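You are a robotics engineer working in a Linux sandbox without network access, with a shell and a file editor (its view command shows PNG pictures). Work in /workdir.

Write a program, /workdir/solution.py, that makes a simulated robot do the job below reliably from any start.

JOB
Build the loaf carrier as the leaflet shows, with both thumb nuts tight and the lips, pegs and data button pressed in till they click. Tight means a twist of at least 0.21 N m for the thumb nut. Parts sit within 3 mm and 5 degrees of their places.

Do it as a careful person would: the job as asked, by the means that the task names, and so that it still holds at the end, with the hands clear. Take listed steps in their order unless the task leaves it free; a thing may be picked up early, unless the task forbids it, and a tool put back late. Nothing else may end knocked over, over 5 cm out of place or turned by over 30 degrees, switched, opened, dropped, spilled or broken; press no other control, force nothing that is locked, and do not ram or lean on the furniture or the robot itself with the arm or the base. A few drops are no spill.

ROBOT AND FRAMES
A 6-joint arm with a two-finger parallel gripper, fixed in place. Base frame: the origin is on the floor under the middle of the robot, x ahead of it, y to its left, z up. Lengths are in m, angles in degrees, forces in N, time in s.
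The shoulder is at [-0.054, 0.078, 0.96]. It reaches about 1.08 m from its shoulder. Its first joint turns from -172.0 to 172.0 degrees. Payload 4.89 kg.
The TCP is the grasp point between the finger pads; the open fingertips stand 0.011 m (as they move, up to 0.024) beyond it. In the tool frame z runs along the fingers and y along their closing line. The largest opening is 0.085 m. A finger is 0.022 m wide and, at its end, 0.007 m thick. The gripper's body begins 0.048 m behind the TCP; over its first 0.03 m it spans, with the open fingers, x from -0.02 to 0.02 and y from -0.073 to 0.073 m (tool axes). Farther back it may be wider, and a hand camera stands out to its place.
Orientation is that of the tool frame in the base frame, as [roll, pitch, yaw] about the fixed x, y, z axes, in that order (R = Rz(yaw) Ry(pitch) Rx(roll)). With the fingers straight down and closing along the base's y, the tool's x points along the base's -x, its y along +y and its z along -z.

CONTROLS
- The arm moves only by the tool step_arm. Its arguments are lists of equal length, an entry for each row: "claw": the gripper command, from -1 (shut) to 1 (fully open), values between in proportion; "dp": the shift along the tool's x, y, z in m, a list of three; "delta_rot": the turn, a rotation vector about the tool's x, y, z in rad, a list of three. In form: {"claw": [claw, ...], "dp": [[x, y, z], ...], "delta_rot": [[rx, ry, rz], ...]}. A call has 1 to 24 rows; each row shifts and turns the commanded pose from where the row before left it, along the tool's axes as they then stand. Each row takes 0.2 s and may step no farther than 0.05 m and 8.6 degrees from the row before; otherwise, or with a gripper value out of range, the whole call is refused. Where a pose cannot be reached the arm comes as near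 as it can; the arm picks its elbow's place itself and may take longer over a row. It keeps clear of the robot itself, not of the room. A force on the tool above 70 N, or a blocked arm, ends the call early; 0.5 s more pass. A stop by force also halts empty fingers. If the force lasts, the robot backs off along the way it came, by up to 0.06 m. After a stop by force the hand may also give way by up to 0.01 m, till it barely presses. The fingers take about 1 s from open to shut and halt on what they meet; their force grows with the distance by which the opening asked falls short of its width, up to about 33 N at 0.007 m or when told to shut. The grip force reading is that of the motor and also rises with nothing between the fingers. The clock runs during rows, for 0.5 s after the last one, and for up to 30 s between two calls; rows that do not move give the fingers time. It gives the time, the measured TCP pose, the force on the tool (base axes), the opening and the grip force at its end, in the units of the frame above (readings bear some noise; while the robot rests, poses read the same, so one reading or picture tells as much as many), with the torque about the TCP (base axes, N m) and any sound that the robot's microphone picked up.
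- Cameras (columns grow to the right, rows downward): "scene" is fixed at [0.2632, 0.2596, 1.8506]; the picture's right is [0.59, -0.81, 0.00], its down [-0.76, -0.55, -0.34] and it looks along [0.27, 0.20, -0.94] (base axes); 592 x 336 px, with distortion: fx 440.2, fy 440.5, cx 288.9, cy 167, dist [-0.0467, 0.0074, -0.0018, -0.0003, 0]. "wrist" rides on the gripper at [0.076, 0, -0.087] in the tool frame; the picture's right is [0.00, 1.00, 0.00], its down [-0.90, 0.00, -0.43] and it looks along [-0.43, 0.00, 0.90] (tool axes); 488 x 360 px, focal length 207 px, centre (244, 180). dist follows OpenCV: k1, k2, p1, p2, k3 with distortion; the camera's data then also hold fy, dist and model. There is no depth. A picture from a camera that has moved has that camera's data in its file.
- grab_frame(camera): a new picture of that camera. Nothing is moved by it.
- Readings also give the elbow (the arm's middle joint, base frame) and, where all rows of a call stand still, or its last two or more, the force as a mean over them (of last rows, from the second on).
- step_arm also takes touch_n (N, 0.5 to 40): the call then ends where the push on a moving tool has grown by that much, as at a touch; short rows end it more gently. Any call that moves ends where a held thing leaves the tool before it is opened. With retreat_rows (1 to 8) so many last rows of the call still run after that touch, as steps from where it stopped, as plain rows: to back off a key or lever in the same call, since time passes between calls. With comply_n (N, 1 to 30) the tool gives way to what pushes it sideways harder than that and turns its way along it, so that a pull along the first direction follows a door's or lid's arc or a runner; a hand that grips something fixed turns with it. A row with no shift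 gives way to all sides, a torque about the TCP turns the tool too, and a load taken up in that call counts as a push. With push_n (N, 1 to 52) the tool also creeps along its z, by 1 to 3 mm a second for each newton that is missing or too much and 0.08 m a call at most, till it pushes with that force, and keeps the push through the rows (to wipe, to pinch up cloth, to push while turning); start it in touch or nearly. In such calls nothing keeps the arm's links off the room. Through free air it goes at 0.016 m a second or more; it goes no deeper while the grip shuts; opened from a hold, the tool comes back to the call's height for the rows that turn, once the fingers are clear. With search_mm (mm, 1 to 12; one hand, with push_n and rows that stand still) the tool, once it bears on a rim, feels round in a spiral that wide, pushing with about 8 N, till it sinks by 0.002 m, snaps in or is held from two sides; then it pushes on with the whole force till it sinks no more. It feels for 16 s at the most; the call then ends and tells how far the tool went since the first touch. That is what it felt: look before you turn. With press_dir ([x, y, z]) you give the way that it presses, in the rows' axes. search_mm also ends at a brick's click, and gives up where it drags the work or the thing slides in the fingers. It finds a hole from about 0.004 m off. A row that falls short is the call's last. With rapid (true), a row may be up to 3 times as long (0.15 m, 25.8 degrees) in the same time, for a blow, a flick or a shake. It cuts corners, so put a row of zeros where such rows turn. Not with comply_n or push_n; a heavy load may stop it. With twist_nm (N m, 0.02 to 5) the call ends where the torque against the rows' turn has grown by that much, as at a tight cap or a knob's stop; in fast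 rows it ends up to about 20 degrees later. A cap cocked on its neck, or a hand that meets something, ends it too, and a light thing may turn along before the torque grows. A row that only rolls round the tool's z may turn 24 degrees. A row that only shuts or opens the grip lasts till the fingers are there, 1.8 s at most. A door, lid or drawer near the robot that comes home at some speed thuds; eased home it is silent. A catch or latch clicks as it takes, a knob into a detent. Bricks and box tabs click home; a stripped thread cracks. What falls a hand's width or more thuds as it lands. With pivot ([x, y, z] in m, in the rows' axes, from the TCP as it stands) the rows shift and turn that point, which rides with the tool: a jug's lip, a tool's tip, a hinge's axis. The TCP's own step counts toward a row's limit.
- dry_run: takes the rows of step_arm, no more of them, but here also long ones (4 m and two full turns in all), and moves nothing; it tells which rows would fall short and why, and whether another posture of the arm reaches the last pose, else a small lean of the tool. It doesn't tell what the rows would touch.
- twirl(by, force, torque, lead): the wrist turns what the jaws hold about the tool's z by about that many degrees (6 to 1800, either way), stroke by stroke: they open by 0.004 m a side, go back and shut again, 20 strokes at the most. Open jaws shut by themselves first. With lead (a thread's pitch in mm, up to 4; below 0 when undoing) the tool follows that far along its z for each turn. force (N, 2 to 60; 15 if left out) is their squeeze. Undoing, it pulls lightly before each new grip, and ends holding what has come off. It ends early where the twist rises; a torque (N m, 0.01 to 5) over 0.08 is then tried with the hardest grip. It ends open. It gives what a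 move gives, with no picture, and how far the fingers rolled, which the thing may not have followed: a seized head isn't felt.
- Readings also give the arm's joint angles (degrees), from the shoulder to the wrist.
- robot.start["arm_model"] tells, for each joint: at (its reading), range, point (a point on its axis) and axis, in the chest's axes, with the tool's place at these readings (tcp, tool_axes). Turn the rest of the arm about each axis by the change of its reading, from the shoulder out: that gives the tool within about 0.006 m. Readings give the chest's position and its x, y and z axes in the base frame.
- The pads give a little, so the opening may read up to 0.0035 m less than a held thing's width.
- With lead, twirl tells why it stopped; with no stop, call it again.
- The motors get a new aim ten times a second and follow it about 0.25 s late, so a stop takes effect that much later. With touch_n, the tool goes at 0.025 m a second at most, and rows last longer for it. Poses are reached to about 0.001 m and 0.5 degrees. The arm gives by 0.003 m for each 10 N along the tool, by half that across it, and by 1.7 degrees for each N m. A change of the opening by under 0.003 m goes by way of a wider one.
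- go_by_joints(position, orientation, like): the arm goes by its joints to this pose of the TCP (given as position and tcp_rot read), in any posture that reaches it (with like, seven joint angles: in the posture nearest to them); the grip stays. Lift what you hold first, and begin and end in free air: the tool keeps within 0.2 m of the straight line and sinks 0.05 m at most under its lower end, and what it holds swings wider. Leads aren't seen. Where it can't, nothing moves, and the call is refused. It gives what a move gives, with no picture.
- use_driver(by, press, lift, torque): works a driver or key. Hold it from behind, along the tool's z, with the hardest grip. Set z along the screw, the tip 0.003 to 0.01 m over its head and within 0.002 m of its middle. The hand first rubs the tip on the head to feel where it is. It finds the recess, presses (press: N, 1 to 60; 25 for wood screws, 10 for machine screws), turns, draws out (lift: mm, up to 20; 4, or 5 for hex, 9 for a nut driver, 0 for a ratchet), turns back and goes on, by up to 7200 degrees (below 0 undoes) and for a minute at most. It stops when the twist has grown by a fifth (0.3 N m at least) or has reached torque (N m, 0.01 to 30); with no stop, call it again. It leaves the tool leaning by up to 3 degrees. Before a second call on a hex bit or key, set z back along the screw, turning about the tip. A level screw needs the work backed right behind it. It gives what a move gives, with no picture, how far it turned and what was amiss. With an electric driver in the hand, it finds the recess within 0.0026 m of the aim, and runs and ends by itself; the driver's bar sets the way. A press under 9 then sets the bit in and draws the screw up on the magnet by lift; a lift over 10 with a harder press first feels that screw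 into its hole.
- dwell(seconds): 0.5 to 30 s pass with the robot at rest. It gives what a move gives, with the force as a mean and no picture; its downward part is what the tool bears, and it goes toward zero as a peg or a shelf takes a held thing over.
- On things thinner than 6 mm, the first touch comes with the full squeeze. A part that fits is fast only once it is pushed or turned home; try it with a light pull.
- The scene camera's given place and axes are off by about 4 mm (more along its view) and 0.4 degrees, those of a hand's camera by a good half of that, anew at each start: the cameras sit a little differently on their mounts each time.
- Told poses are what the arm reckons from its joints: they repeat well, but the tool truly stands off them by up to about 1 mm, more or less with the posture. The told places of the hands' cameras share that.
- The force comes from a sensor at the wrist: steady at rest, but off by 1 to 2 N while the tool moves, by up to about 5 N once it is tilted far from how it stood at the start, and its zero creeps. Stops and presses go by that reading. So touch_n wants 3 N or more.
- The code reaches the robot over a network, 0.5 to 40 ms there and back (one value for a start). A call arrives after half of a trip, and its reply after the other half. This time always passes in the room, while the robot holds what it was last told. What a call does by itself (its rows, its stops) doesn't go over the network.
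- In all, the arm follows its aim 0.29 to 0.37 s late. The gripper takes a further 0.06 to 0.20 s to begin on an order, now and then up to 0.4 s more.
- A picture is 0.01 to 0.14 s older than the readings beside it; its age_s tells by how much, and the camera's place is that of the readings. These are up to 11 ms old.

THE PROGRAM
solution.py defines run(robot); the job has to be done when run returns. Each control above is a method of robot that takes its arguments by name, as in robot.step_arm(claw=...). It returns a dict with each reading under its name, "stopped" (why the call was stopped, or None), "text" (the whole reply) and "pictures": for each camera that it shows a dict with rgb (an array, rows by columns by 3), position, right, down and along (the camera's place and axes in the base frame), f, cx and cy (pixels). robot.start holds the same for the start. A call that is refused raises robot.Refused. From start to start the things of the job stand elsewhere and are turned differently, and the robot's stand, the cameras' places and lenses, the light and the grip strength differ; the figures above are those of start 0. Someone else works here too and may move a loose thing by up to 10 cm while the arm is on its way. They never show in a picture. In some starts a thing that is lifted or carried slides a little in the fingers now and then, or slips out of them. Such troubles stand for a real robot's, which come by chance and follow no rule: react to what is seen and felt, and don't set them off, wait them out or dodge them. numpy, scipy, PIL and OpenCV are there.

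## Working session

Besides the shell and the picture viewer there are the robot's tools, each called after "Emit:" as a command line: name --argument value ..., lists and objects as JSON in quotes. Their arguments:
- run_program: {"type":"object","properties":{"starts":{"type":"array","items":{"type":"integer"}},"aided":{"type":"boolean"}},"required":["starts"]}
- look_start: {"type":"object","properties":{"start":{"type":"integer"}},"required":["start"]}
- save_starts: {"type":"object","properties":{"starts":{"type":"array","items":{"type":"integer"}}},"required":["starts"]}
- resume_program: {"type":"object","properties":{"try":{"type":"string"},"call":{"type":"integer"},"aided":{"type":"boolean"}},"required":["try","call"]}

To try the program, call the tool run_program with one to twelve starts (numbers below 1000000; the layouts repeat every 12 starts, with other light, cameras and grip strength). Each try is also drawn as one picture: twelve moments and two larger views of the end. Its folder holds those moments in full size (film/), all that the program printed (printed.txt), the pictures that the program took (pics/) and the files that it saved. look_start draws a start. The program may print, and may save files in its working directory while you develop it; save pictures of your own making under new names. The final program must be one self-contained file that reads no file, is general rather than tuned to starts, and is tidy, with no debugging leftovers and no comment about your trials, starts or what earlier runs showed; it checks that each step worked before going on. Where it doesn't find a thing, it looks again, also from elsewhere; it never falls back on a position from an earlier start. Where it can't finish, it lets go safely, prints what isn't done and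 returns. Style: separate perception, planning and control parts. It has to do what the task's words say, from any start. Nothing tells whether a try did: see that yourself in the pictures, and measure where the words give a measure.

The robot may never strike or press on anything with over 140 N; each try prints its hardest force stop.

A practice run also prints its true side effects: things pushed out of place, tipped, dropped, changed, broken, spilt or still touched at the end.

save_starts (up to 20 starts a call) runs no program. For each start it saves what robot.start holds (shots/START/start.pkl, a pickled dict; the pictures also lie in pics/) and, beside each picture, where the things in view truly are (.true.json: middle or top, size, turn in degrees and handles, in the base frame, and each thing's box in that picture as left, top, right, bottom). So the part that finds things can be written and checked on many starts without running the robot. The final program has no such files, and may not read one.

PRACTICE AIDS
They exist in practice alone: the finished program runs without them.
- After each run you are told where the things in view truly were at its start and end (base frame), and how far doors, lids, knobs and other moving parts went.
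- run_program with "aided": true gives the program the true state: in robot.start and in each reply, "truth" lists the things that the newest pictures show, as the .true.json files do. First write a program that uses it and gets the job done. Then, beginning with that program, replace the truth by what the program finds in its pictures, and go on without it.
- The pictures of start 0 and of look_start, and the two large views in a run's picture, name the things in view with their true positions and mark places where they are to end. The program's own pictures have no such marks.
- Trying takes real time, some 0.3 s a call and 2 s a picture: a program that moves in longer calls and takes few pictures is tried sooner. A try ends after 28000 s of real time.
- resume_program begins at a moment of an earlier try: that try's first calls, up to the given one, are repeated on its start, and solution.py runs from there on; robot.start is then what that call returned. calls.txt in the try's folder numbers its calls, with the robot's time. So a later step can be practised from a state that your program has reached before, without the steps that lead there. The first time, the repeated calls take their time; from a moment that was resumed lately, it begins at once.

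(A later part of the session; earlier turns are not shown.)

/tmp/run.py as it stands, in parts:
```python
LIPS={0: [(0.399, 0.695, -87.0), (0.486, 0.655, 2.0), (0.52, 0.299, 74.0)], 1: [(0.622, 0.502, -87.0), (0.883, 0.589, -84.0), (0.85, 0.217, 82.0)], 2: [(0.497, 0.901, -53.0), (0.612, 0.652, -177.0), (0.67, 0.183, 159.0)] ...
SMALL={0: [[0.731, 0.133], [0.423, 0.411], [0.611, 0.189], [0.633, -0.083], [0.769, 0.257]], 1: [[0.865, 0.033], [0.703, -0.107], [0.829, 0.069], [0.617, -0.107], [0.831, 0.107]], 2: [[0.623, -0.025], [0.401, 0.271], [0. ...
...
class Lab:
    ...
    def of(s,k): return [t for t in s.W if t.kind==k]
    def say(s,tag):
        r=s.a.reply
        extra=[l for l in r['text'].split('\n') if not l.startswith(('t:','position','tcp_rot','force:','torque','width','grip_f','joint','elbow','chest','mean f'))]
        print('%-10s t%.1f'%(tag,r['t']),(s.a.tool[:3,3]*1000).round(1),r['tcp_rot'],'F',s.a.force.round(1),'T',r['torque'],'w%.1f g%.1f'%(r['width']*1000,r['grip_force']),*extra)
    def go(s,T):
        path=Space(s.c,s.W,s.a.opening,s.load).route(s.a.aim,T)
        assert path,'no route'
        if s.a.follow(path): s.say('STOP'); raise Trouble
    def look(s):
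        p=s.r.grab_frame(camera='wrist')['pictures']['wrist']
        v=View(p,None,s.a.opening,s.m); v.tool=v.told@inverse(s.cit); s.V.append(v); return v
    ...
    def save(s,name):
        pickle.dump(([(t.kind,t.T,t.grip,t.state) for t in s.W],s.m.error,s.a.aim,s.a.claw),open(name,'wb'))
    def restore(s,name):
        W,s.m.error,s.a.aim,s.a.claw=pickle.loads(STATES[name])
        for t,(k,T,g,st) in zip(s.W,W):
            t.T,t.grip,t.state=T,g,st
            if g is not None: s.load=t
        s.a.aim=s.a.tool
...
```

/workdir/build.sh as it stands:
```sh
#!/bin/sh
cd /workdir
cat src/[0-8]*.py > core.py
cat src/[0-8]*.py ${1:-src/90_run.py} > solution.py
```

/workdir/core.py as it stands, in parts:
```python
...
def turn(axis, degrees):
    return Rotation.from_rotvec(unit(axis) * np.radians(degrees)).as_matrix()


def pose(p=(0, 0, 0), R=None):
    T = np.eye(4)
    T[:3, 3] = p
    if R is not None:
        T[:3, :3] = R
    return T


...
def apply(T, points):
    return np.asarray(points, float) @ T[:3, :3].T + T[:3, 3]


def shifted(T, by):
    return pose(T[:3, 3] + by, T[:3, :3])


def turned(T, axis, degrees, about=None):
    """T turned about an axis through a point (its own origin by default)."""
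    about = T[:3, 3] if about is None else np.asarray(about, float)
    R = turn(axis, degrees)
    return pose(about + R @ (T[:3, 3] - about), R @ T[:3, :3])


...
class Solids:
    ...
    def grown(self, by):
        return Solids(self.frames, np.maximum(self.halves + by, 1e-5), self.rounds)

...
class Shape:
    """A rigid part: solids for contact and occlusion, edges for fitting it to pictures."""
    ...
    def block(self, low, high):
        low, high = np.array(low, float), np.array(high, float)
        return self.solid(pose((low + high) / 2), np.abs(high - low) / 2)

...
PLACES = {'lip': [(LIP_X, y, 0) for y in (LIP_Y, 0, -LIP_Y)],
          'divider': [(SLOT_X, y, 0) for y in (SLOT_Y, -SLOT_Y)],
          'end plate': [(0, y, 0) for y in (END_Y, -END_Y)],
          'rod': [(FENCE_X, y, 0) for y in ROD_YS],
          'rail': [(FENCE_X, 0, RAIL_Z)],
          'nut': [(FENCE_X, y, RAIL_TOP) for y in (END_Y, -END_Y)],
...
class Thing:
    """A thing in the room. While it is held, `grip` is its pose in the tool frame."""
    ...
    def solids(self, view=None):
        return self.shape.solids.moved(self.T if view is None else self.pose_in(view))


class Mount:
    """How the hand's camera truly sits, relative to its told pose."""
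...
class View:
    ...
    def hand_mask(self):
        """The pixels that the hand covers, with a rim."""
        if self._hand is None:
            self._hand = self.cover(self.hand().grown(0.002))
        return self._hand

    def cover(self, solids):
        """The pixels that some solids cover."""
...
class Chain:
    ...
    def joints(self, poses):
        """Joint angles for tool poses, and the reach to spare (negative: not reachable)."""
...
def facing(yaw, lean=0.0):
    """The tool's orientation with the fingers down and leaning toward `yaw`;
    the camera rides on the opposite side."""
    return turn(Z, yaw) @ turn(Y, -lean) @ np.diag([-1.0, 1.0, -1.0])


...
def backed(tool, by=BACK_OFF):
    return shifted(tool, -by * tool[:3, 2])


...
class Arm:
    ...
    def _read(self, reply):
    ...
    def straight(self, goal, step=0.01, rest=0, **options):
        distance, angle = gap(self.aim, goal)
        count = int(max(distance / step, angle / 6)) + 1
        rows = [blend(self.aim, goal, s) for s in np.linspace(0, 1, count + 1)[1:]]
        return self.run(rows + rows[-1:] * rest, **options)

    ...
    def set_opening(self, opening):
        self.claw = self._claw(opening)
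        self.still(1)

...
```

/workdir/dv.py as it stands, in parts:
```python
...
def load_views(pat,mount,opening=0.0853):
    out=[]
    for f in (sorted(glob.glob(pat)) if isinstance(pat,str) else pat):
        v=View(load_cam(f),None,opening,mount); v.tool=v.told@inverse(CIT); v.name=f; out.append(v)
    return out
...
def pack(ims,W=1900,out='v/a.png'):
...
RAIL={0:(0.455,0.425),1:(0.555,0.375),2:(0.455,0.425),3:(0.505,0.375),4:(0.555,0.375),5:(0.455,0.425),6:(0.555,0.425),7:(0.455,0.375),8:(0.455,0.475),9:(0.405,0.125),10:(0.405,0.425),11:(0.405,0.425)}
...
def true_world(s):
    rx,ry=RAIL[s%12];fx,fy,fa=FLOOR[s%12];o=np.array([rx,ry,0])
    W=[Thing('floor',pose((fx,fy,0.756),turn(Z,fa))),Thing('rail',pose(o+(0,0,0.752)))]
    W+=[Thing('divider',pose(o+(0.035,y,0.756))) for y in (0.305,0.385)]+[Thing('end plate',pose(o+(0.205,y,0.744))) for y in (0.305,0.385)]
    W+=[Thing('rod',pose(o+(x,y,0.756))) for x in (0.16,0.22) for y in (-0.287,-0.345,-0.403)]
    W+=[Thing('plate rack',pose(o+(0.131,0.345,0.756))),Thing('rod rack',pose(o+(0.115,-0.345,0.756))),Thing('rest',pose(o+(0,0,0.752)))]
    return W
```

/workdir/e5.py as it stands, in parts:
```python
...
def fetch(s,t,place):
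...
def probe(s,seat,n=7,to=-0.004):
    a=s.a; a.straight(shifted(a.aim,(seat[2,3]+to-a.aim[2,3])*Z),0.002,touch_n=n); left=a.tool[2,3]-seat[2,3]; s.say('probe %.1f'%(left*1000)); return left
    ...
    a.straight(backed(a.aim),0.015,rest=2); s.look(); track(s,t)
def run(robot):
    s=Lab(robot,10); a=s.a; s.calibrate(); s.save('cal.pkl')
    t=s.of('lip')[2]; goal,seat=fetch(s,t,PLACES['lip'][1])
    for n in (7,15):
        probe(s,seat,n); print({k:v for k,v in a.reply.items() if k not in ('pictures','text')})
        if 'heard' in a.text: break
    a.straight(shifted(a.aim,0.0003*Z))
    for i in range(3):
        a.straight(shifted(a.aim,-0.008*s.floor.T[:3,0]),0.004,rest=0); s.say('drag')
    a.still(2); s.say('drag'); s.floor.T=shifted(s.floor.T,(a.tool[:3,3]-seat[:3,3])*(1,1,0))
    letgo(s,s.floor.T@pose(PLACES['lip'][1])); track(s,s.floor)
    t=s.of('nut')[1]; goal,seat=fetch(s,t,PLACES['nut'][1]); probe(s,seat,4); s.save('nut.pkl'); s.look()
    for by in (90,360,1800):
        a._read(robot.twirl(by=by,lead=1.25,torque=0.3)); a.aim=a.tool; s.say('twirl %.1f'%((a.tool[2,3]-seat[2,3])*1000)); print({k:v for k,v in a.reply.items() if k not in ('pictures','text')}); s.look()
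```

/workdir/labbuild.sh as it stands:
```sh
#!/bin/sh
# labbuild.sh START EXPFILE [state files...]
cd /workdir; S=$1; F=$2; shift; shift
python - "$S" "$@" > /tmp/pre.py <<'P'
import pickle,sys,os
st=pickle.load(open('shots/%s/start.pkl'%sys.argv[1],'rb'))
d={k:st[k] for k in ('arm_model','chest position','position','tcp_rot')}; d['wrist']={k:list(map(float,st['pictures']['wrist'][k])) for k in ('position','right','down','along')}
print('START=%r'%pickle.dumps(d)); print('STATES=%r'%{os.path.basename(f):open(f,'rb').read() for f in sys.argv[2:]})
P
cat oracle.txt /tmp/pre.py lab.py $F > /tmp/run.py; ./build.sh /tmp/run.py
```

Emit:
run_program --starts '[10]'

```text
start 10: the program ran to its end; ended at 106 s after 60 calls; force stops 0; side effects: none; picture: runs/012_start10/film.png
truly, at the start (base frame, m): carrier floor middle [0.628, 0.431, 0.819], turned -86.0 degrees; end plate middle [0.61, 0.81, 0.802], turned -90.0 degrees; divider middle [0.44, 0.81, 0.787], turned -90.0 degrees; end plate middle [0.61, 0.73, 0.802], turned -90.0 degrees; divider middle [0.44, 0.73, 0.787], turned -90.0 degrees; fence rod middle [0.565, 0.138, 0.814], turned -90.0 degrees; fence rod middle [0.565, 0.08, 0.814], turned -90.0 degrees; fence rod middle [0.565, 0.022, 0.814], turned -90.0 degrees; fence rod middle [0.625, 0.138, 0.814], turned -90.0 degrees; fence rod middle [0.625, 0.08, 0.814], turned -90.0 degrees; fence rod middle [0.625, 0.022, 0.814], turned -90.0 degrees; top rail middle [0.405, 0.425, 0.756], turned -90.0 degrees; lip strip middle [0.358, 0.613, 0.748], turned 85.0 degrees; lip strip middle [0.482, 0.406, 0.748], turned -132.0 degrees; lip strip middle [0.365, 0.139, 0.748], turned -72.0 degrees; thumb nut middle [0.459, 0.265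, 0.749], turned -98.0 degrees
truly, at the end (base frame, m): carrier floor middle [0.61, 0.431, 0.819], turned -85.0 degrees; end plate middle [0.61, 0.81, 0.802], turned -90.0 degrees; divider middle [0.44, 0.81, 0.787], turned -90.0 degrees; end plate middle [0.61, 0.73, 0.802], turned -90.0 degrees; divider middle [0.44, 0.73, 0.787], turned -90.0 degrees; fence rod middle [0.565, 0.138, 0.814], turned -90.0 degrees; fence rod middle [0.565, 0.08, 0.814], turned -90.0 degrees; fence rod middle [0.625, 0.138, 0.814], turned -90.0 degrees; fence rod middle [0.624, 0.08, 0.814], turned -87.0 degrees; fence rod middle [0.625, 0.022, 0.814], turned -90.0 degrees; top rail middle [0.405, 0.425, 0.756], turned -90.0 degrees; lip strip middle [0.358, 0.613, 0.748], turned 85.0 degrees; lip strip middle [0.482, 0.406, 0.748], turned -132.0 degrees; lip strip middle [0.553, 0.427, 0.766], turned -85.0 degrees; thumb nut middle [0.459, 0.265, 0.749], turned -98.0 degrees; lifting peg middle [0.554, 0.174, 0.758], turned 81.0 degrees
79.98    1.03 -180.  ] sup 0.48 n 124
track 0.80 floor [609.9 431.3 756.3] [-0.02 -0.03  4.84] sup 0.90 n 384
over       t92.3 [670.3 240.3 931.8] [-179.9, -1.0, -175.1] F [0.5 0.1 0.6] T [-0.03, 0.05, 0.02] w31.5 g42.9
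err [ 0.0003 -0.0005  0.0002]
probe 16.2 t93.8 [670.4 240.3 927.2] [-179.9, -1.0, -175.1] F [0.1 0.3 1.1] T [-0.04, 0.05, 0.01] w31.5 g43.0 stopped in row 5: the force on the tool changed by as much as was asked; the commanded pose now lies on the row's line, as far along as the tool got
twirl 15.8 t101.4 [670.  240.4 926.8] [-179.1, 0.3, 94.9] F [-0.1  0.4  0.4] T [-0.06, -0.07, 0.02] w47.1 g0.0 heard: thud fingers rolled: 90.0 strokes: 2
{'stopped': None, 't': 101.4, 'position': [0.67, 0.2404, 0.9268], 'tcp_rot': [-179.1, 0.3, 94.9], 'force': [-0.5, 0.3, 0.0], 'mean force': [-0.13, 0.36, 0.37], 'torque': [-0.06, -0.07, 0.02], 'width': 0.0471, 'grip_force': 0.0, 'joint angles': [9.8, 26.9, 0.0, 88.6, 114.5, 90.2, 94.9], 'elbow': [0.248, 0.04, 1.3389], 'chest position': [-0.0, -0.0, 0.96], 'chest axes': [[1.0, 0.0, 0.0], [0.0, 1.0, 0.0], [0.0, 0.0, 1.0]], 'heard': 'thud', 'fingers rolled': 90.0, 'strokes': 2}
twirl 15.8 t104.2 [670.  240.4 926.8] [-179.1, 0.3, 94.9] F [-0.2  0.5  0.4] T [-0.08, -0.05, 0.01] w0.0 g33.3 fingers rolled: 0.0 strokes: 0 stopped: the jaws are shut, and hold nothing
{'stopped': 'the jaws are shut, and hold nothing', 't': 104.2, 'position': [0.67, 0.2404, 0.9268], 'tcp_rot': [-179.1, 0.3, 94.9], 'force': [-0.4, 0.5, 0.6], 'mean force': [-0.23, 0.52, 0.41], 'torque': [-0.08, -0.05, 0.01], 'width': 0.0, 'grip_force': 33.3, 'joint angles': [9.8, 26.9, 0.0, 88.6, 114.5, 90.2, 94.9], 'elbow': [0.248, 0.04, 1.3389], 'chest position': [-0.0, -0.0, 0.96], 'chest axes': [[1.0, 0.0, 0.0], [0.0, 1.0, 0.0], [0.0, 0.0, 1.0]], 'fingers rolled': 0.0, 'strokes': 0}
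twirl 15.8 t106.4 [670.  240.4 926.8] [-179.1, 0.3, 94.9] F [-0.2  0.5  0.4] T [-0.12, -0.02, 0.02] w0.0 g33.0 fingers rolled: 0.0 strokes: 0 stopped: the jaws are shut, and hold nothing
{'stopped': 'the jaws are shut, and hold nothing', 't': 106.4, 'position': [0.67, 0.2404, 0.9268], 'tcp_rot': [-179.1, 0.3, 94.9], 'force': [-0.2, 0.7, 0.5], 'mean force': [-0.16, 0.5, 0.42], 'torque': [-0.12, -0.02, 0.02], 'width': 0.0, 'grip_force': 33.0, 'joint angles': [9.8, 26.9, 0.0, 88.6, 114.5, 90.2, 94.9], 'elbow': [0.248, 0.04, 1.3389], 'chest position': [-0.0, -0.0, 0.96], 'chest axes': [[1.0, 0.0, 0.0], [0.0, 1.0, 0.0], [0.0, 0.0, 1.0]], 'fingers rolled': 0.0, 'strokes': 0}
```

```bash
cd /workdir; cut -c1-330 runs/012_start10/printed.txt | grep -v "^{'stopped" | tail -42; grep -m1 "^{'stopped" runs/012_start10/printed.txt | cut -c400-; ls runs/012_start10/pics | grep png | tail -12 | tr '\n' ' '; python - <<'E'
import sys,os,glob; sys.path.insert(0,'/workdir'); os.chdir('/workdir')
from dv import *
fs=sorted(glob.glob('runs/012_start10/pics/*_wrist.png'))[-8:-2]
pack([cv2.resize(cv2.imread(f)[100:320,150:340],None,fx=3,fy=3,interpolation=cv2.INTER_CUBIC) for f in fs])
E
```

```text
lip [358.2 612.4 739. ] [ 0.01  0.12 -4.76] sup 0.86 n 401
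lip [482. 406. 739.] [ -0.01  -0.22 138.26] sup 0.91 n 956
lip [366.3 140.3 740.1] [  -0.02   -0.06 -161.76] sup 0.85 n 241
nut [458.9 265.  739. ] [ 0.    0.   12.96] sup 0.97 n 380
nut [359.4 290.4 740. ] [ 0.   -0.   13.39] sup 0.47 n 222
peg [553.7 173.9 746.3] [-0.   -0.   -8.26] sup 0.87 n 284
peg [627.4 -74.8 747. ] [-0. -0.  6.] sup 0.82 n 40
button [463.8 207.8 746.8] [-0.    0.    0.61] sup 0.92 n 194
leaflet [735. 455. 740.] [0. 0. 0.] sup 0.00 n 0
track 0.93 lip [364.6 138.2 740.1] [  -0.02   -0.06 -161.69] sup 0.93 n 111
at         t53.4 [355.6 167.2 767.5] [179.8, 0.1, -71.7] F [0.4 0.  1. ] T [0.0, 0.07, 0.02] w30.0 g0.1
err [-0.0004 -0.0005  0.0001]
shut       t54.8 [355.6 167.2 767.5] [179.8, 0.1, -71.7] F [0.4 0.  0.8] T [-0.01, 0.04, 0.02] w14.1 g43.0
was lip [30.4 -0.  27.4] [-179.92   -0.     90.  ] sup 0.93 n 111
hand 0.86 lip [31.2  0.  27.8] [-179.82    0.01   90.  ] sup 0.82 n 90
hand 0.81 lip [30.8  0.  27.9] [-179.02    0.01   89.99] sup 0.78 n 198
track 0.88 floor [627.2 431.5 756.4] [ 0.01 -0.01  4.13] sup 0.99 n 178
over       t63.7 [568.7 457.8 799.2] [179.8, 0.9, -86.1] F [ 0.2  0.2 -0. ] T [-0.08, -0.01, 0.03] w14.1 g42.3
err [-0.0005 -0.0002  0.0006]
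probe 0.0  t66.3 [568.9 456.9 784.8] [179.9, 0.5, -86.0] F [ 4.1 -0.9 -2. ] T [-0.12, -0.04, 0.05] w14.1 g42.8 heard: snap stopped in row 10: the force on the tool changed by as much as was asked; the commanded pose now lies on the row's line, as far along as the tool got
drag       t68.4 [565.2 456.6 786.2] [-179.5, 1.2, -85.6] F [14.2  0.5 -1.2] T [-0.09, -0.17, 0.21] w14.1 g42.0 heard: pop
drag       t69.6 [558.  456.5 788. ] [-179.2, 1.2, -85.6] F [15.8 -1.2  1.9] T [-0.08, -0.3, 0.26] w14.1 g42.5
drag       t70.9 [549.9 456.2 788.4] [-179.0, 1.2, -85.5] F [15.6 -0.5  2.6] T [-0.04, -0.42, 0.3] w14.1 g42.8
drag       t71.9 [549.8 456.2 788.3] [-179.2, 1.1, -85.6] F [16.  -0.4  1.9] T [-0.03, -0.29, 0.3] w14.1 g43.0
opened     t74.0 [550.  456.2 788.2] [-179.1, 1.1, -85.6] F [ 0.6 -0.1  0.3] T [0.01, 0.13, 0.01] w22.4 g0.1
track 0.80 lip [551.4 426.1 756.5] [ 0.01 -0.01  6.01] sup 0.67 n 151
track 0.86 floor [609.3 431.2 756.4] [ 0.01 -0.03  4.85] sup 0.94 n 209
resync (0.005781330410941573, 1.2032934048093993)
track 0.40 nut [360.  291.  740.1] [-0.   -0.   13.39] sup 0.54 n 70
at         t82.1 [359.8 290.3 770.3] [-179.7, -0.1, -166.8] F [0.1 0.  0.4] T [0.01, 0.03, 0.02] w48.3 g0.1
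err [0.0002 0.0007 0.0003]
shut       t83.3 [359.7 290.2 770.4] [-179.7, -0.1, -166.8] F [ 0.2 -0.1  0.5] T [-0.01, 0.0, 0.01] w31.5 g43.1
was nut [-0.5  0.  30.3] [-180.     0.1  180. ] sup 0.54 n 70
hand 0.44 nut [-1.7 -0.  30.2] [-179.99    0.39 -180.  ] sup 0.47 n 62
hand 0.45 nut [-2.1 -0.  30.6] [-179.98    1.03 -180.  ] sup 0.48 n 124
track 0.80 floor [609.9 431.3 756.3] [-0.02 -0.03  4.84] sup 0.90 n 384
over       t92.3 [670.3 240.3 931.8] [-179.9, -1.0, -175.1] F [0.5 0.1 0.6] T [-0.03, 0.05, 0.02] w31.5 g42.9
err [ 0.0003 -0.0005  0.0002]
probe 16.2 t93.8 [670.4 240.3 927.2] [-179.9, -1.0, -175.1] F [0.1 0.3 1.1] T [-0.04, 0.05, 0.01] w31.5 g43.0 stopped in row 5: the force on the tool changed by as much as was asked; the commanded pose now lies on the row's line, as far along as the tool got
twirl 15.8 t101.4 [670.  240.4 926.8] [-179.1, 0.3, 94.9] F [-0.1  0.4  0.4] T [-0.06, -0.07, 0.02] w47.1 g0.0 heard: thud fingers rolled: 90.0 strokes: 2
twirl 15.8 t104.2 [670.  240.4 926.8] [-179.1, 0.3, 94.9] F [-0.2  0.5  0.4] T [-0.08, -0.05, 0.01] w0.0 g33.3 fingers rolled: 0.0 strokes: 0 stopped: the jaws are shut, and hold nothing
twirl 15.8 t106.4 [670.  240.4 926.8] [-179.1, 0.3, 94.9] F [-0.2  0.5  0.4] T [-0.12, -0.02, 0.02] w0.0 g33.0 fingers rolled: 0.0 strokes: 0 stopped: the jaws are shut, and hold nothing
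.6], 'elbow': [0.293, 0.1451, 1.2848], "joints allow a turn about the tool's z of": [230.0, -110.0], 'chest position': [0.0001, -0.0, 0.96], 'chest axes': [[1.0, 0.0, -0.0001], [0.0, 1.0, 0.0], [0.0001, 0.0, 1.0]], 'heard': 'snap', 'stopped in row 10': "the force on the tool changed by as much as was asked; the commanded pose now lies on the row's line, as far along as the tool got"}
035_wrist.png 037_wrist.png 041_wrist.png 052_wrist.png 055_wrist.png 060_wrist.png 062_wrist.png 066_wrist.png 068_wrist.png 071_wrist.png 073_wrist.png 075_wrist.png 
```

View /workdir/v/a.png

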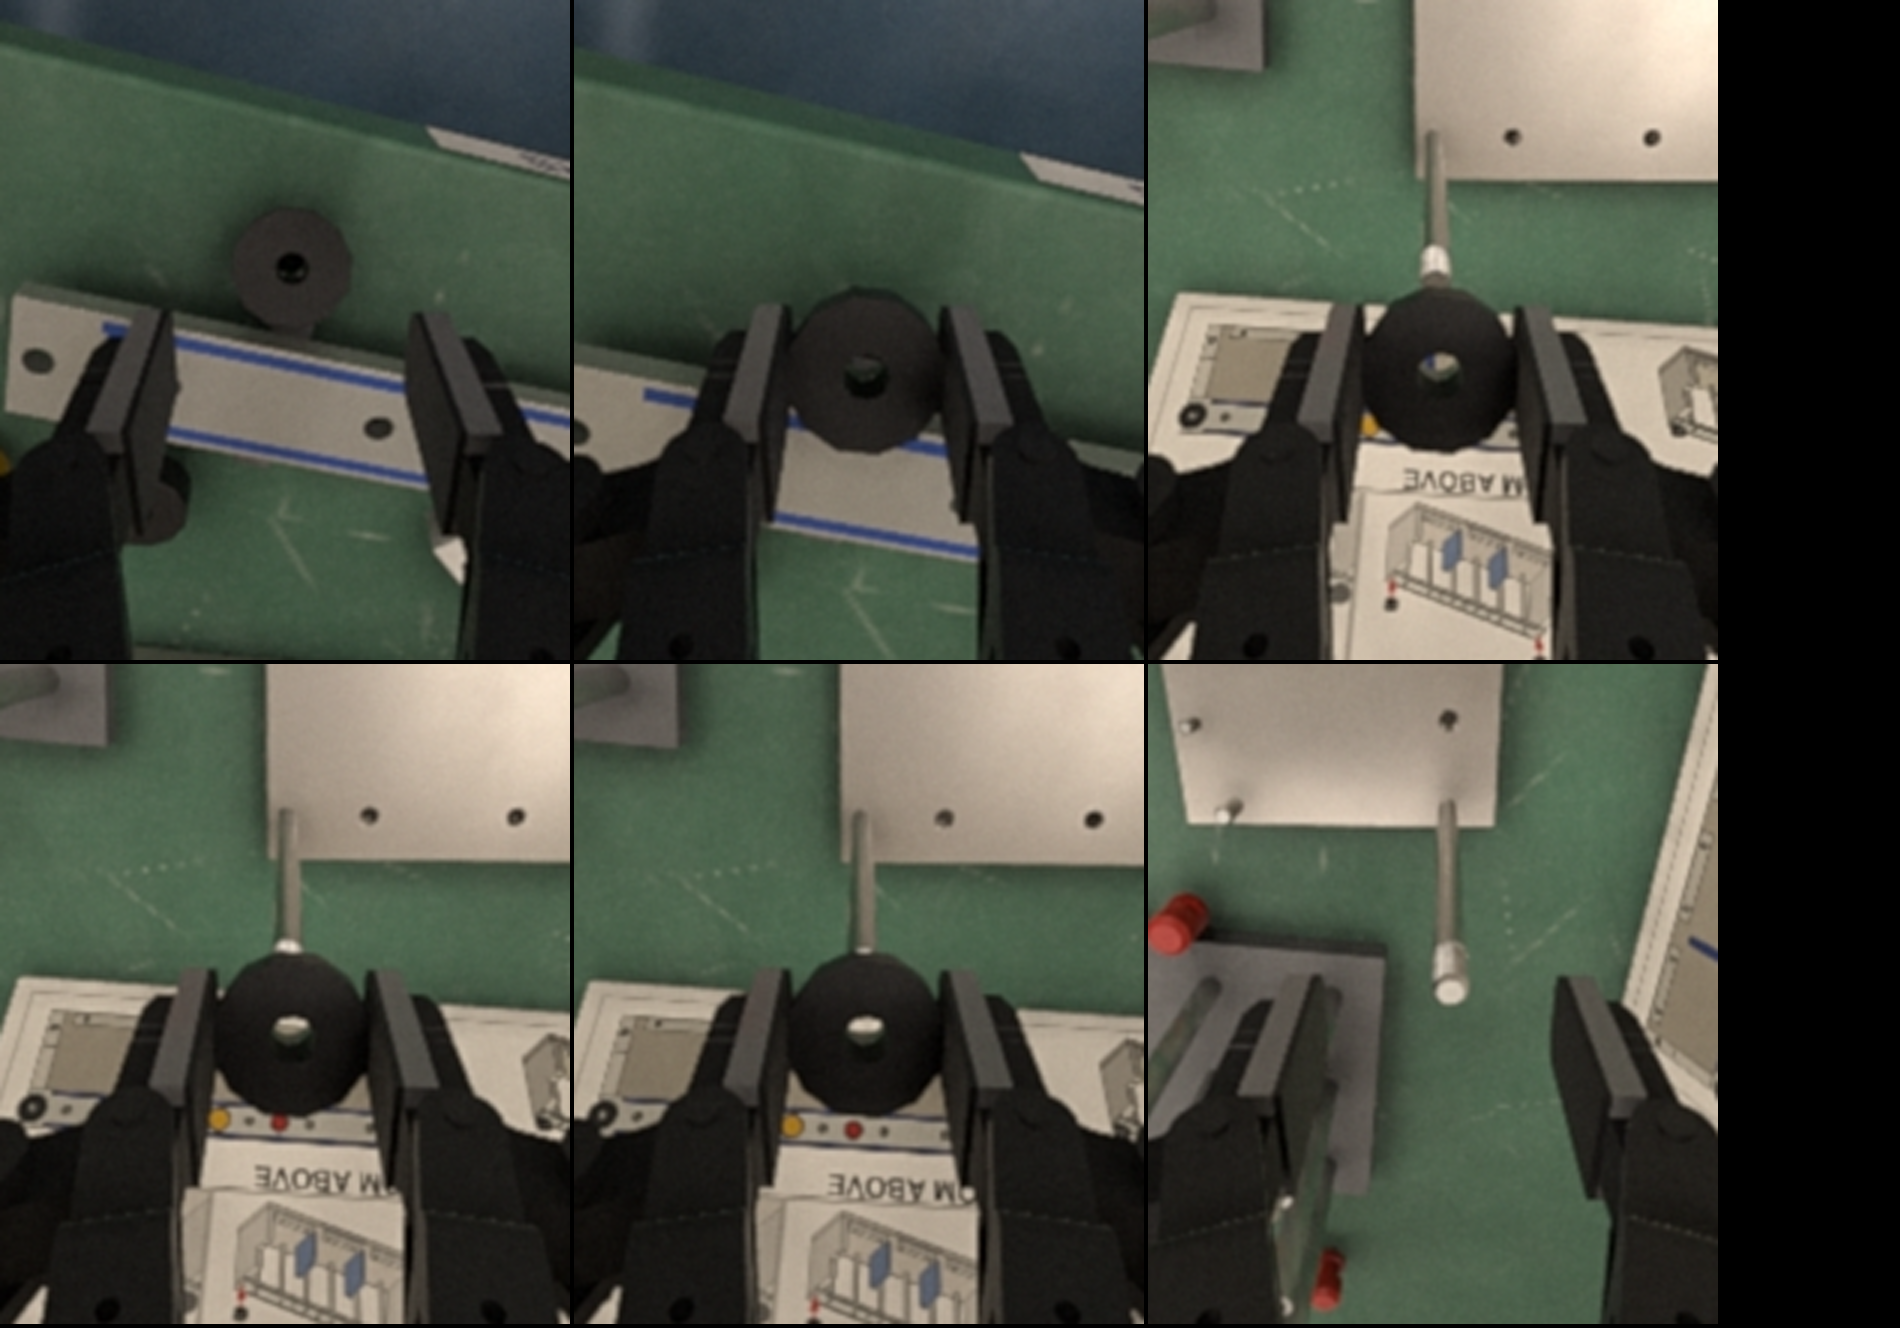

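```bash
cd /workdir && sed -n 28,40p runs/012_start10/calls.txt; python - <<'E'
s=open('e5.py').read()
s=s[:s.index('def run(robot)')]
s+='''def run(robot):
    s=Lab(robot,10); a=s.a; s.restore('cal.pkl')
    t=s.of('nut')[0]; goal,seat=fetch(s,t,PLACES['nut'][1])
    q6=np.degrees(s.c.joints(a.aim)[0][0,5]); print('q6',q6)
    axis=goal[:3,3]
    a.run([turned(a.aim,Z,k,axis) for k in np.linspace(0,150-q6,16)[1:]]) if 0 else None
    probe(s,seat,4); s.save('nut.pkl'); s.look()
    for i in range(2):
        a.run([a.aim@pose(R=turn(Z,15*k)) for k in range(1,7)],push_n=5); s.say('roll %.1f'%((a.tool[2,3]-seat[2,3])*1000))
    z=a.aim; a.straight(shifted(a.aim,0.003*Z),0.001,touch_n=6); s.say('pull %.1f'%((a.tool[2,3]-seat[2,3])*1000))
    if not a.stop: probe(s,seat,4)
    for by in (360,1800,1800,1800):
        a._read(robot.twirl(by=by,lead=1.25,torque=0.3)); a.aim=a.tool; s.say('twirl %.1f'%((a.tool[2,3]-seat[2,3])*1000)); s.look()
        if a.stop: break
    a.set_opening(0.05); a.aim=a.tool; t.grip=None; t.T=goal; s.load=None; a.straight(backed(a.aim),rest=2); s.look()
    T=pose(apply(s.floor.T,(0.066+0.015,0.03,0.01)),facing(4)); a.claw=-1; s.go(shifted(T,0.05*Z)); s.look(); a.straight(shifted(T,0.002*Z),touch_n=6); s.say('down')
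    for i in range(3):
        a.straight(shifted(a.aim,-0.012*s.floor.T[:3,0]),0.004); s.say('push')
    a.straight(shifted(a.aim,0.008*s.floor.T[:3,0]),0.004); a.straight(shifted(a.aim,0.05*Z)); s.say('up')
'''
open('e5.py','w').write(s)
E
./labbuild.sh 10 e5.py runs/012_start10/cal.pkl
```

```text
28 61.0 s step_arm
29 61.0 s grab_frame
30 62.4 s step_arm
31 63.7 s step_arm
32 63.7 s grab_frame
33 66.3 s step_arm
34 67.1 s step_arm
35 68.4 s step_arm
36 69.6 s step_arm
37 70.9 s step_arm
38 71.9 s step_arm
39 74.0 s step_arm
40 75.9 s step_arm
```

```bash
cd /workdir && sed -n 15,24p runs/012_start10/calls.txt
```

```text
15 29.7 s step_arm
16 29.7 s grab_frame
17 35.3 s step_arm
18 38.5 s step_arm
19 38.6 s grab_frame
20 43.3 s step_arm
21 43.3 s grab_frame
22 50.8 s step_arm
23 50.8 s grab_frame
24 53.4 s step_arm
```

Emit:
resume_program --try "012_start10" --call 21

```text
start 10: the program ran to its end; ended at 253 s after 34 calls; force stops 0; side effects: none; picture: runs/013_start10/film.png
truly, at the start (base frame, m): carrier floor middle [0.628, 0.431, 0.819], turned -86.0 degrees; end plate middle [0.61, 0.81, 0.802], turned -90.0 degrees; divider middle [0.44, 0.81, 0.787], turned -90.0 degrees; end plate middle [0.61, 0.73, 0.802], turned -90.0 degrees; divider middle [0.44, 0.73, 0.787], turned -90.0 degrees; fence rod middle [0.565, 0.138, 0.814], turned -90.0 degrees; fence rod middle [0.565, 0.08, 0.814], turned -90.0 degrees; fence rod middle [0.565, 0.022, 0.814], turned -90.0 degrees; fence rod middle [0.625, 0.138, 0.814], turned -90.0 degrees; fence rod middle [0.625, 0.08, 0.814], turned -90.0 degrees; fence rod middle [0.625, 0.022, 0.814], turned -90.0 degrees; top rail middle [0.405, 0.425, 0.756], turned -90.0 degrees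; lip strip middle [0.358, 0.613, 0.748], turned 85.0 degrees; lip strip middle [0.482, 0.406, 0.748], turned -132.0 degrees; lip strip middle [0.365, 0.139, 0.748], turned -72.0 degrees; thumb nut middle [0.459, 0.265, 0.749], turned -98.0 degrees
truly, at the end (base frame, m): carrier floor middle [0.601, 0.429, 0.819], turned -84.0 degrees; end plate middle [0.61, 0.81, 0.802], turned -90.0 degrees; divider middle [0.44, 0.81, 0.787], turned -90.0 degrees; end plate middle [0.61, 0.73, 0.802], turned -90.0 degrees; divider middle [0.44, 0.73, 0.787], turned -90.0 degrees; fence rod middle [0.565, 0.138, 0.814], turned -90.0 degrees; fence rod middle [0.565, 0.08, 0.814], turned -90.0 degrees; fence rod middle [0.565, 0.022, 0.814], turned -90.0 degrees; fence rod middle [0.625, 0.138, 0.814], turned -90.0 degrees; fence rod middle [0.625, 0.08, 0.814], turned -90.0 degrees; fence rod middle [0.625, 0.022, 0.814], turned -90.0 degrees; top rail middle [0.405, 0.425, 0.756], turned -90.0 degrees; lip strip middle [0.358, 0.613, 0.748], turned 85.0 degrees; lip strip middle [0.482, 0.406, 0.748], turned -132.0 degrees; lip strip middle [0.365, 0.139, 0.748], turned -72.0 degrees; thumb nut middle [0.669, 0.239, 0.89], turned -176.0 degrees
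 0.1 0.8] T [0.0, 0.02, 0.0] w31.5 g42.8
was nut [ 0.1  0.  30.8] [-180.     0.2 -180. ] sup 1.00 n 65
hand 0.70 nut [-0.3  0.  32.1] [ 180.      0.24 -180.  ] sup 0.94 n 62
hand 0.72 nut [-1.2  0.1 33.2] [179.99   0.51 180.  ] sup 0.95 n 124
track 0.81 floor [627.4 431.4 756.5] [-0.01 -0.01  4.13] sup 0.88 n 417
over       t59.8 [686.8 239.8 934.2] [179.7, -0.8, -175.9] F [0.1 0.2 0.2] T [-0.05, 0.04, 0.01] w31.5 g42.6
err [-0.0003 -0.0006  0.0005]
q6 5.084926005715022
probe 12.0 t61.8 [687.6 239.4 925.7] [179.7, -0.8, -175.9] F [ 1.3 -0.7  0.1] T [0.03, 0.06, 0.0] w31.5 g43.5 stopped in row 7: the force on the tool changed by as much as was asked; the commanded pose now lies on the row's line, as far along as the tool got
roll 4.7   t63.6 [687.4 239.4 918.4] [-179.6, 0.0, 93.9] F [ 2.3 -2.2  0.3] T [-0.14, -0.13, 0.04] w31.5 g42.9
roll 4.4   t65.5 [687.7 239.2 918.1] [-179.7, 0.3, 14.0] F [ 2.5 -1.5  5.6] T [-0.15, 0.01, 0.05] w31.5 g42.6 out of reach, approached as far as the arm can: row 6 (row 6: joint 6 at its end (1 is at the shoulder); short by 0.0 m and 10.0 degrees)
pull 4.4   t67.0 [687.6 239.2 918.1] [-179.7, 0.2, 13.9] F [ 3.7 -1.2  0.2] T [-0.07, 0.03, 0.06] w31.5 g43.0
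probe 4.4  t68.2 [687.6 239.2 918.1] [-179.6, 0.2, 13.9] F [0.5 0.  1.2] T [-0.07, -0.04, 0.0] w31.5 g43.1 stopped in row 3: the force on the tool changed by as much as was asked; the commanded pose now lies on the row's line, as far along as the tool got
twirl 4.2  t107.0 [687.1 238.9 917.9] [179.3, -1.0, -165.9] F [0.2 0.1 0.2] T [-0.04, 0.04, 0.0] w47.5 g0.0 fingers rolled: 360.0 strokes: 4
twirl 2.0  t175.5 [687.3 238.6 915.7] [-179.7, 0.0, 33.9] F [-0.1  0.1  0.5] T [-0.04, 0.01, 0.0] w47.1 g0.1 fingers rolled: 1060.0 strokes: 7
twirl 1.9  t236.9 [687.5 239.1 915.6] [179.1, -0.8, 149.2] F [ 0.2 -0.2  0.2] T [0.04, 0.05, 0.0] w46.7 g0.1 fingers rolled: 645.0 strokes: 6 stopped: the twist at the wrist rose to the torque asked for
down       t246.6 [706.  466.5 768.6] [179.9, -0.1, -176.1] F [-0.1 -0.4  0.6] T [0.05, 0.0, 0.0] w0.0 g34.5
push       t247.9 [698.4 465.5 769.2] [179.9, 0.6, -176.2] F [13.5  1.8  0.2] T [0.05, -0.11, -0.01] w0.0 g32.3
push       t249.1 [687.4 465.3 770.4] [179.8, 0.8, -176.1] F [14.8  2.3  1.9] T [-0.02, -0.24, 0.02] w0.0 g32.3
push       t250.4 [675.1 464.4 771.2] [179.8, 0.9, -176.1] F [14.8  2.   1.1] T [0.14, -0.2, 0.02] w0.0 g35.1
up         t253.5 [677.5 465.2 818.1] [179.9, 0.0, -176.1] F [ 0.3  0.  -0.6] T [0.02, 0.01, -0.01] w0.0 g34.4
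```

```bash
cd /workdir
cat > t8.py <<'E'
from dv import *
from t7 import calib
exec(open('oracle.txt').read())
import matplotlib; matplotlib.use('Agg'); import matplotlib.pyplot as plt
E
python t8.py 2>&1 | tail -1; cat > t8.py <<'E'
from dv import *
exec(open('oracle.txt').read())
res={}
for s in range(12):
    m=Mount(); V=load_views(f'runs/005_start{s}/pics/*_wrist.png',m); W=true_world(s)
    W+=[Thing('lip',pose((x,y,0.74),turn(Z,a-90))) for x,y,a in LIPS[s]]
    W+=[Thing(k,pose((x,y,z))) for (x,y),(k,z) in zip(SMALL[s],[('nut',.74),('nut',.74),('peg',.747),('peg',.747),('button',.747)])]
    rx,ry=RAIL[s]
    bench=Shape().block((rx-0.06,ry-0.55,0.73),(rx+0.28,ry+0.55,0.74)).solids
    acc={}; gs=[]
    for v in V:
        L=np.log(cv2.GaussianBlur(v.rgb.astype(np.float32),(0,0),0.8)+4); F=np.dstack([L[...,0]-L[...,1],L[...,2]-L[...,1],L[...,1]])
        cov={t:v.cover(t.solids().grown(0.003)) for t in W}; hand=v.hand_mask(); tot=sum(c.astype(int) for c in cov.values())
        b=v.cover(bench)&(tot==0)&~hand
        if b.sum()<3000: continue
        g=np.median(F[b],0); gs.append(g)
        acc.setdefault('bench',[]).append((F[b]-g)[::20])
        for t in W:
            inner=v.cover(t.solids().grown(-0.004 if t.kind!='rod' else -0.002))&~hand&(tot==1)
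            if t.kind=='rod': inner&=v.cover(bench)
            acc.setdefault(t.kind,[]).append(F[inner]-g)
    gs=np.array(gs); print(s,'bench',np.median(gs,0).round(2),gs.std(0).round(2))
    for k,a in acc.items():
        a=np.vstack(a)
        if len(a)>20: res.setdefault(k,[]).append(np.percentile(a,[10,50,90],axis=0))
for k,a in res.items():
    a=np.array(a); print(k)
    for c in range(3): print('   ','rbl'[c],'p10 min %.2f  med %.2f..%.2f  p90 max %.2f'%(a[:,0,c].min(),a[:,1,c].min(),a[:,1,c].max(),a[:,2,c].max()),' typ',np.median(a[:,:,c],0).round(2))
E
python t8.py
```

```text
ModuleNotFoundError: No module named 'matplotlib'
0 bench [-0.19 -0.23  4.84] [0.02 0.01 0.1 ]
1 bench [-0.23 -0.23  4.95] [0.02 0.01 0.09]
2 bench [-0.21 -0.26  4.7 ] [0.02 0.01 0.06]
3 bench [-0.2  -0.23  4.71] [0.02 0.01 0.06]
4 bench [-0.18 -0.23  4.73] [0.02 0.01 0.06]
5 bench [-0.26 -0.17  5.05] [0.02 0.01 0.12]
6 bench [-0.26 -0.2   5.07] [0.02 0.01 0.08]
7 bench [-0.19 -0.27  4.61] [0.01 0.01 0.06]
8 bench [-0.28 -0.19  4.8 ] [0.01 0.01 0.08]
9 bench [-0.26 -0.19  4.68] [0.01 0.01 0.05]
10 bench [-0.21 -0.22  4.72] [0.01 0.01 0.06]
11 bench [-0.38 -0.12  4.93] [0.02 0.01 0.09]
bench
    r p10 min -0.03  med -0.00..0.00  p90 max 0.04  typ [-0.03 -0.    0.03]
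    b p10 min -0.02  med -0.00..0.00  p90 max 0.02  typ [-0.02  0.    0.02]
    l p10 min -0.21  med -0.00..0.00  p90 max 0.12  typ [-0.19  0.    0.09]
floor
    r p10 min 0.21  med 0.28..0.31  p90 max 0.34  typ [0.26 0.29 0.33]
    b p10 min 0.07  med 0.09..0.11  p90 max 0.15  typ [0.08 0.1  0.13]
    l p10 min 0.13  med 0.30..0.41  p90 max 0.84  typ [0.21 0.32 0.65]
rail
    r p10 min 0.18  med 0.25..0.28  p90 max 0.31  typ [0.21 0.26 0.3 ]
    b p10 min 0.11  med 0.14..0.18  p90 max 0.42  typ [0.14 0.16 0.34]
    l p10 min 0.04  med 0.39..0.49  p90 max 0.68  typ [0.12 0.44 0.62]
divider
    r p10 min -0.40  med -0.34..-0.27  p90 max 0.01  typ [-0.34 -0.29 -0.1 ]
    b p10 min 0.61  med 0.82..0.86  p90 max 0.88  typ [0.72 0.85 0.87]
    l p10 min -1.00  med -0.96..-0.59  p90 max -0.02  typ [-0.76 -0.71 -0.21]
end plate
    r p10 min 0.20  med 0.25..0.30  p90 max 0.31  typ [0.26 0.27 0.28]
    b p10 min 0.09  med 0.11..0.12  p90 max 0.20  typ [0.1  0.12 0.14]
    l p10 min 0.07  med 0.14..0.43  p90 max 0.70  typ [0.21 0.31 0.56]
rod
    r p10 min -0.00  med 0.18..0.21  p90 max 0.26  typ [0.1  0.2  0.25]
    b p10 min -0.01  med 0.07..0.09  p90 max 0.13  typ [0.02 0.08 0.12]
    l p10 min -0.44  med -0.35..-0.23  p90 max 0.04  typ [-0.4  -0.3   0.01]
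plate rack
    r p10 min 0.13  med 0.24..0.28  p90 max 0.30  typ [0.24 0.26 0.29]
    b p10 min 0.10  med 0.15..0.17  p90 max 0.19  typ [0.14 0.16 0.18]
    l p10 min -0.84  med -0.14..-0.06  p90 max 0.06  typ [-0.38 -0.09  0.01]
rod rack
    r p10 min 0.24  med 0.25..0.27  p90 max 0.28  typ [0.24 0.26 0.28]
    b p10 min 0.15  med 0.16..0.16  p90 max 0.18  typ [0.15 0.16 0.17]
    l p10 min -0.20  med -0.01..0.04  p90 max 0.12  typ [-0.17  0.01  0.1 ]
rest
    r p10 min 0.13  med 0.23..0.27  p90 max 0.30  typ [0.23 0.26 0.28]
    b p10 min 0.07  med 0.13..0.16  p90 max 0.19  typ [0.14 0.16 0.18]
    l p10 min -1.40  med -0.65..-0.15  p90 max -0.00  typ [-0.41 -0.19 -0.07]
lip
    r p10 min 0.20  med 0.23..0.29  p90 max 0.32  typ [0.24 0.27 0.29]
    b p10 min 0.08  med 0.12..0.18  p90 max 0.21  typ [0.12 0.14 0.16]
    l p10 min -0.12  med 0.44..0.67  p90 max 0.73  typ [0.09 0.57 0.66]
nut
    r p10 min 0.15  med 0.26..0.28  p90 max 0.32  typ [0.23 0.27 0.3 ]
    b p10 min 0.07  med 0.13..0.15  p90 max 0.18  typ [0.09 0.14 0.17]
    l p10 min -1.66  med -0.80..-0.26  p90 max 0.55  typ [-1.16 -0.7  -0.48]
peg
    r p10 min 0.19  med 1.07..1.33  p90 max 1.55  typ [1.02 1.25 1.47]
    b p10 min -0.23  med -0.04..0.05  p90 max 0.10  typ [-0.13  0.    0.08]
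    l p10 min -1.44  med -0.78..-0.39  p90 max 0.04  typ [-1.33 -0.67 -0.39]
button
    r p10 min 0.31  med 0.44..0.49  p90 max 0.52  typ [0.44 0.48 0.5 ]
    b p10 min -1.88  med -1.37..-0.82  p90 max -0.55  typ [-1.4  -1.01 -0.7 ]
    l p10 min -0.24  med 0.33..0.46  p90 max 0.69  typ [-0.    0.38  0.46]
```

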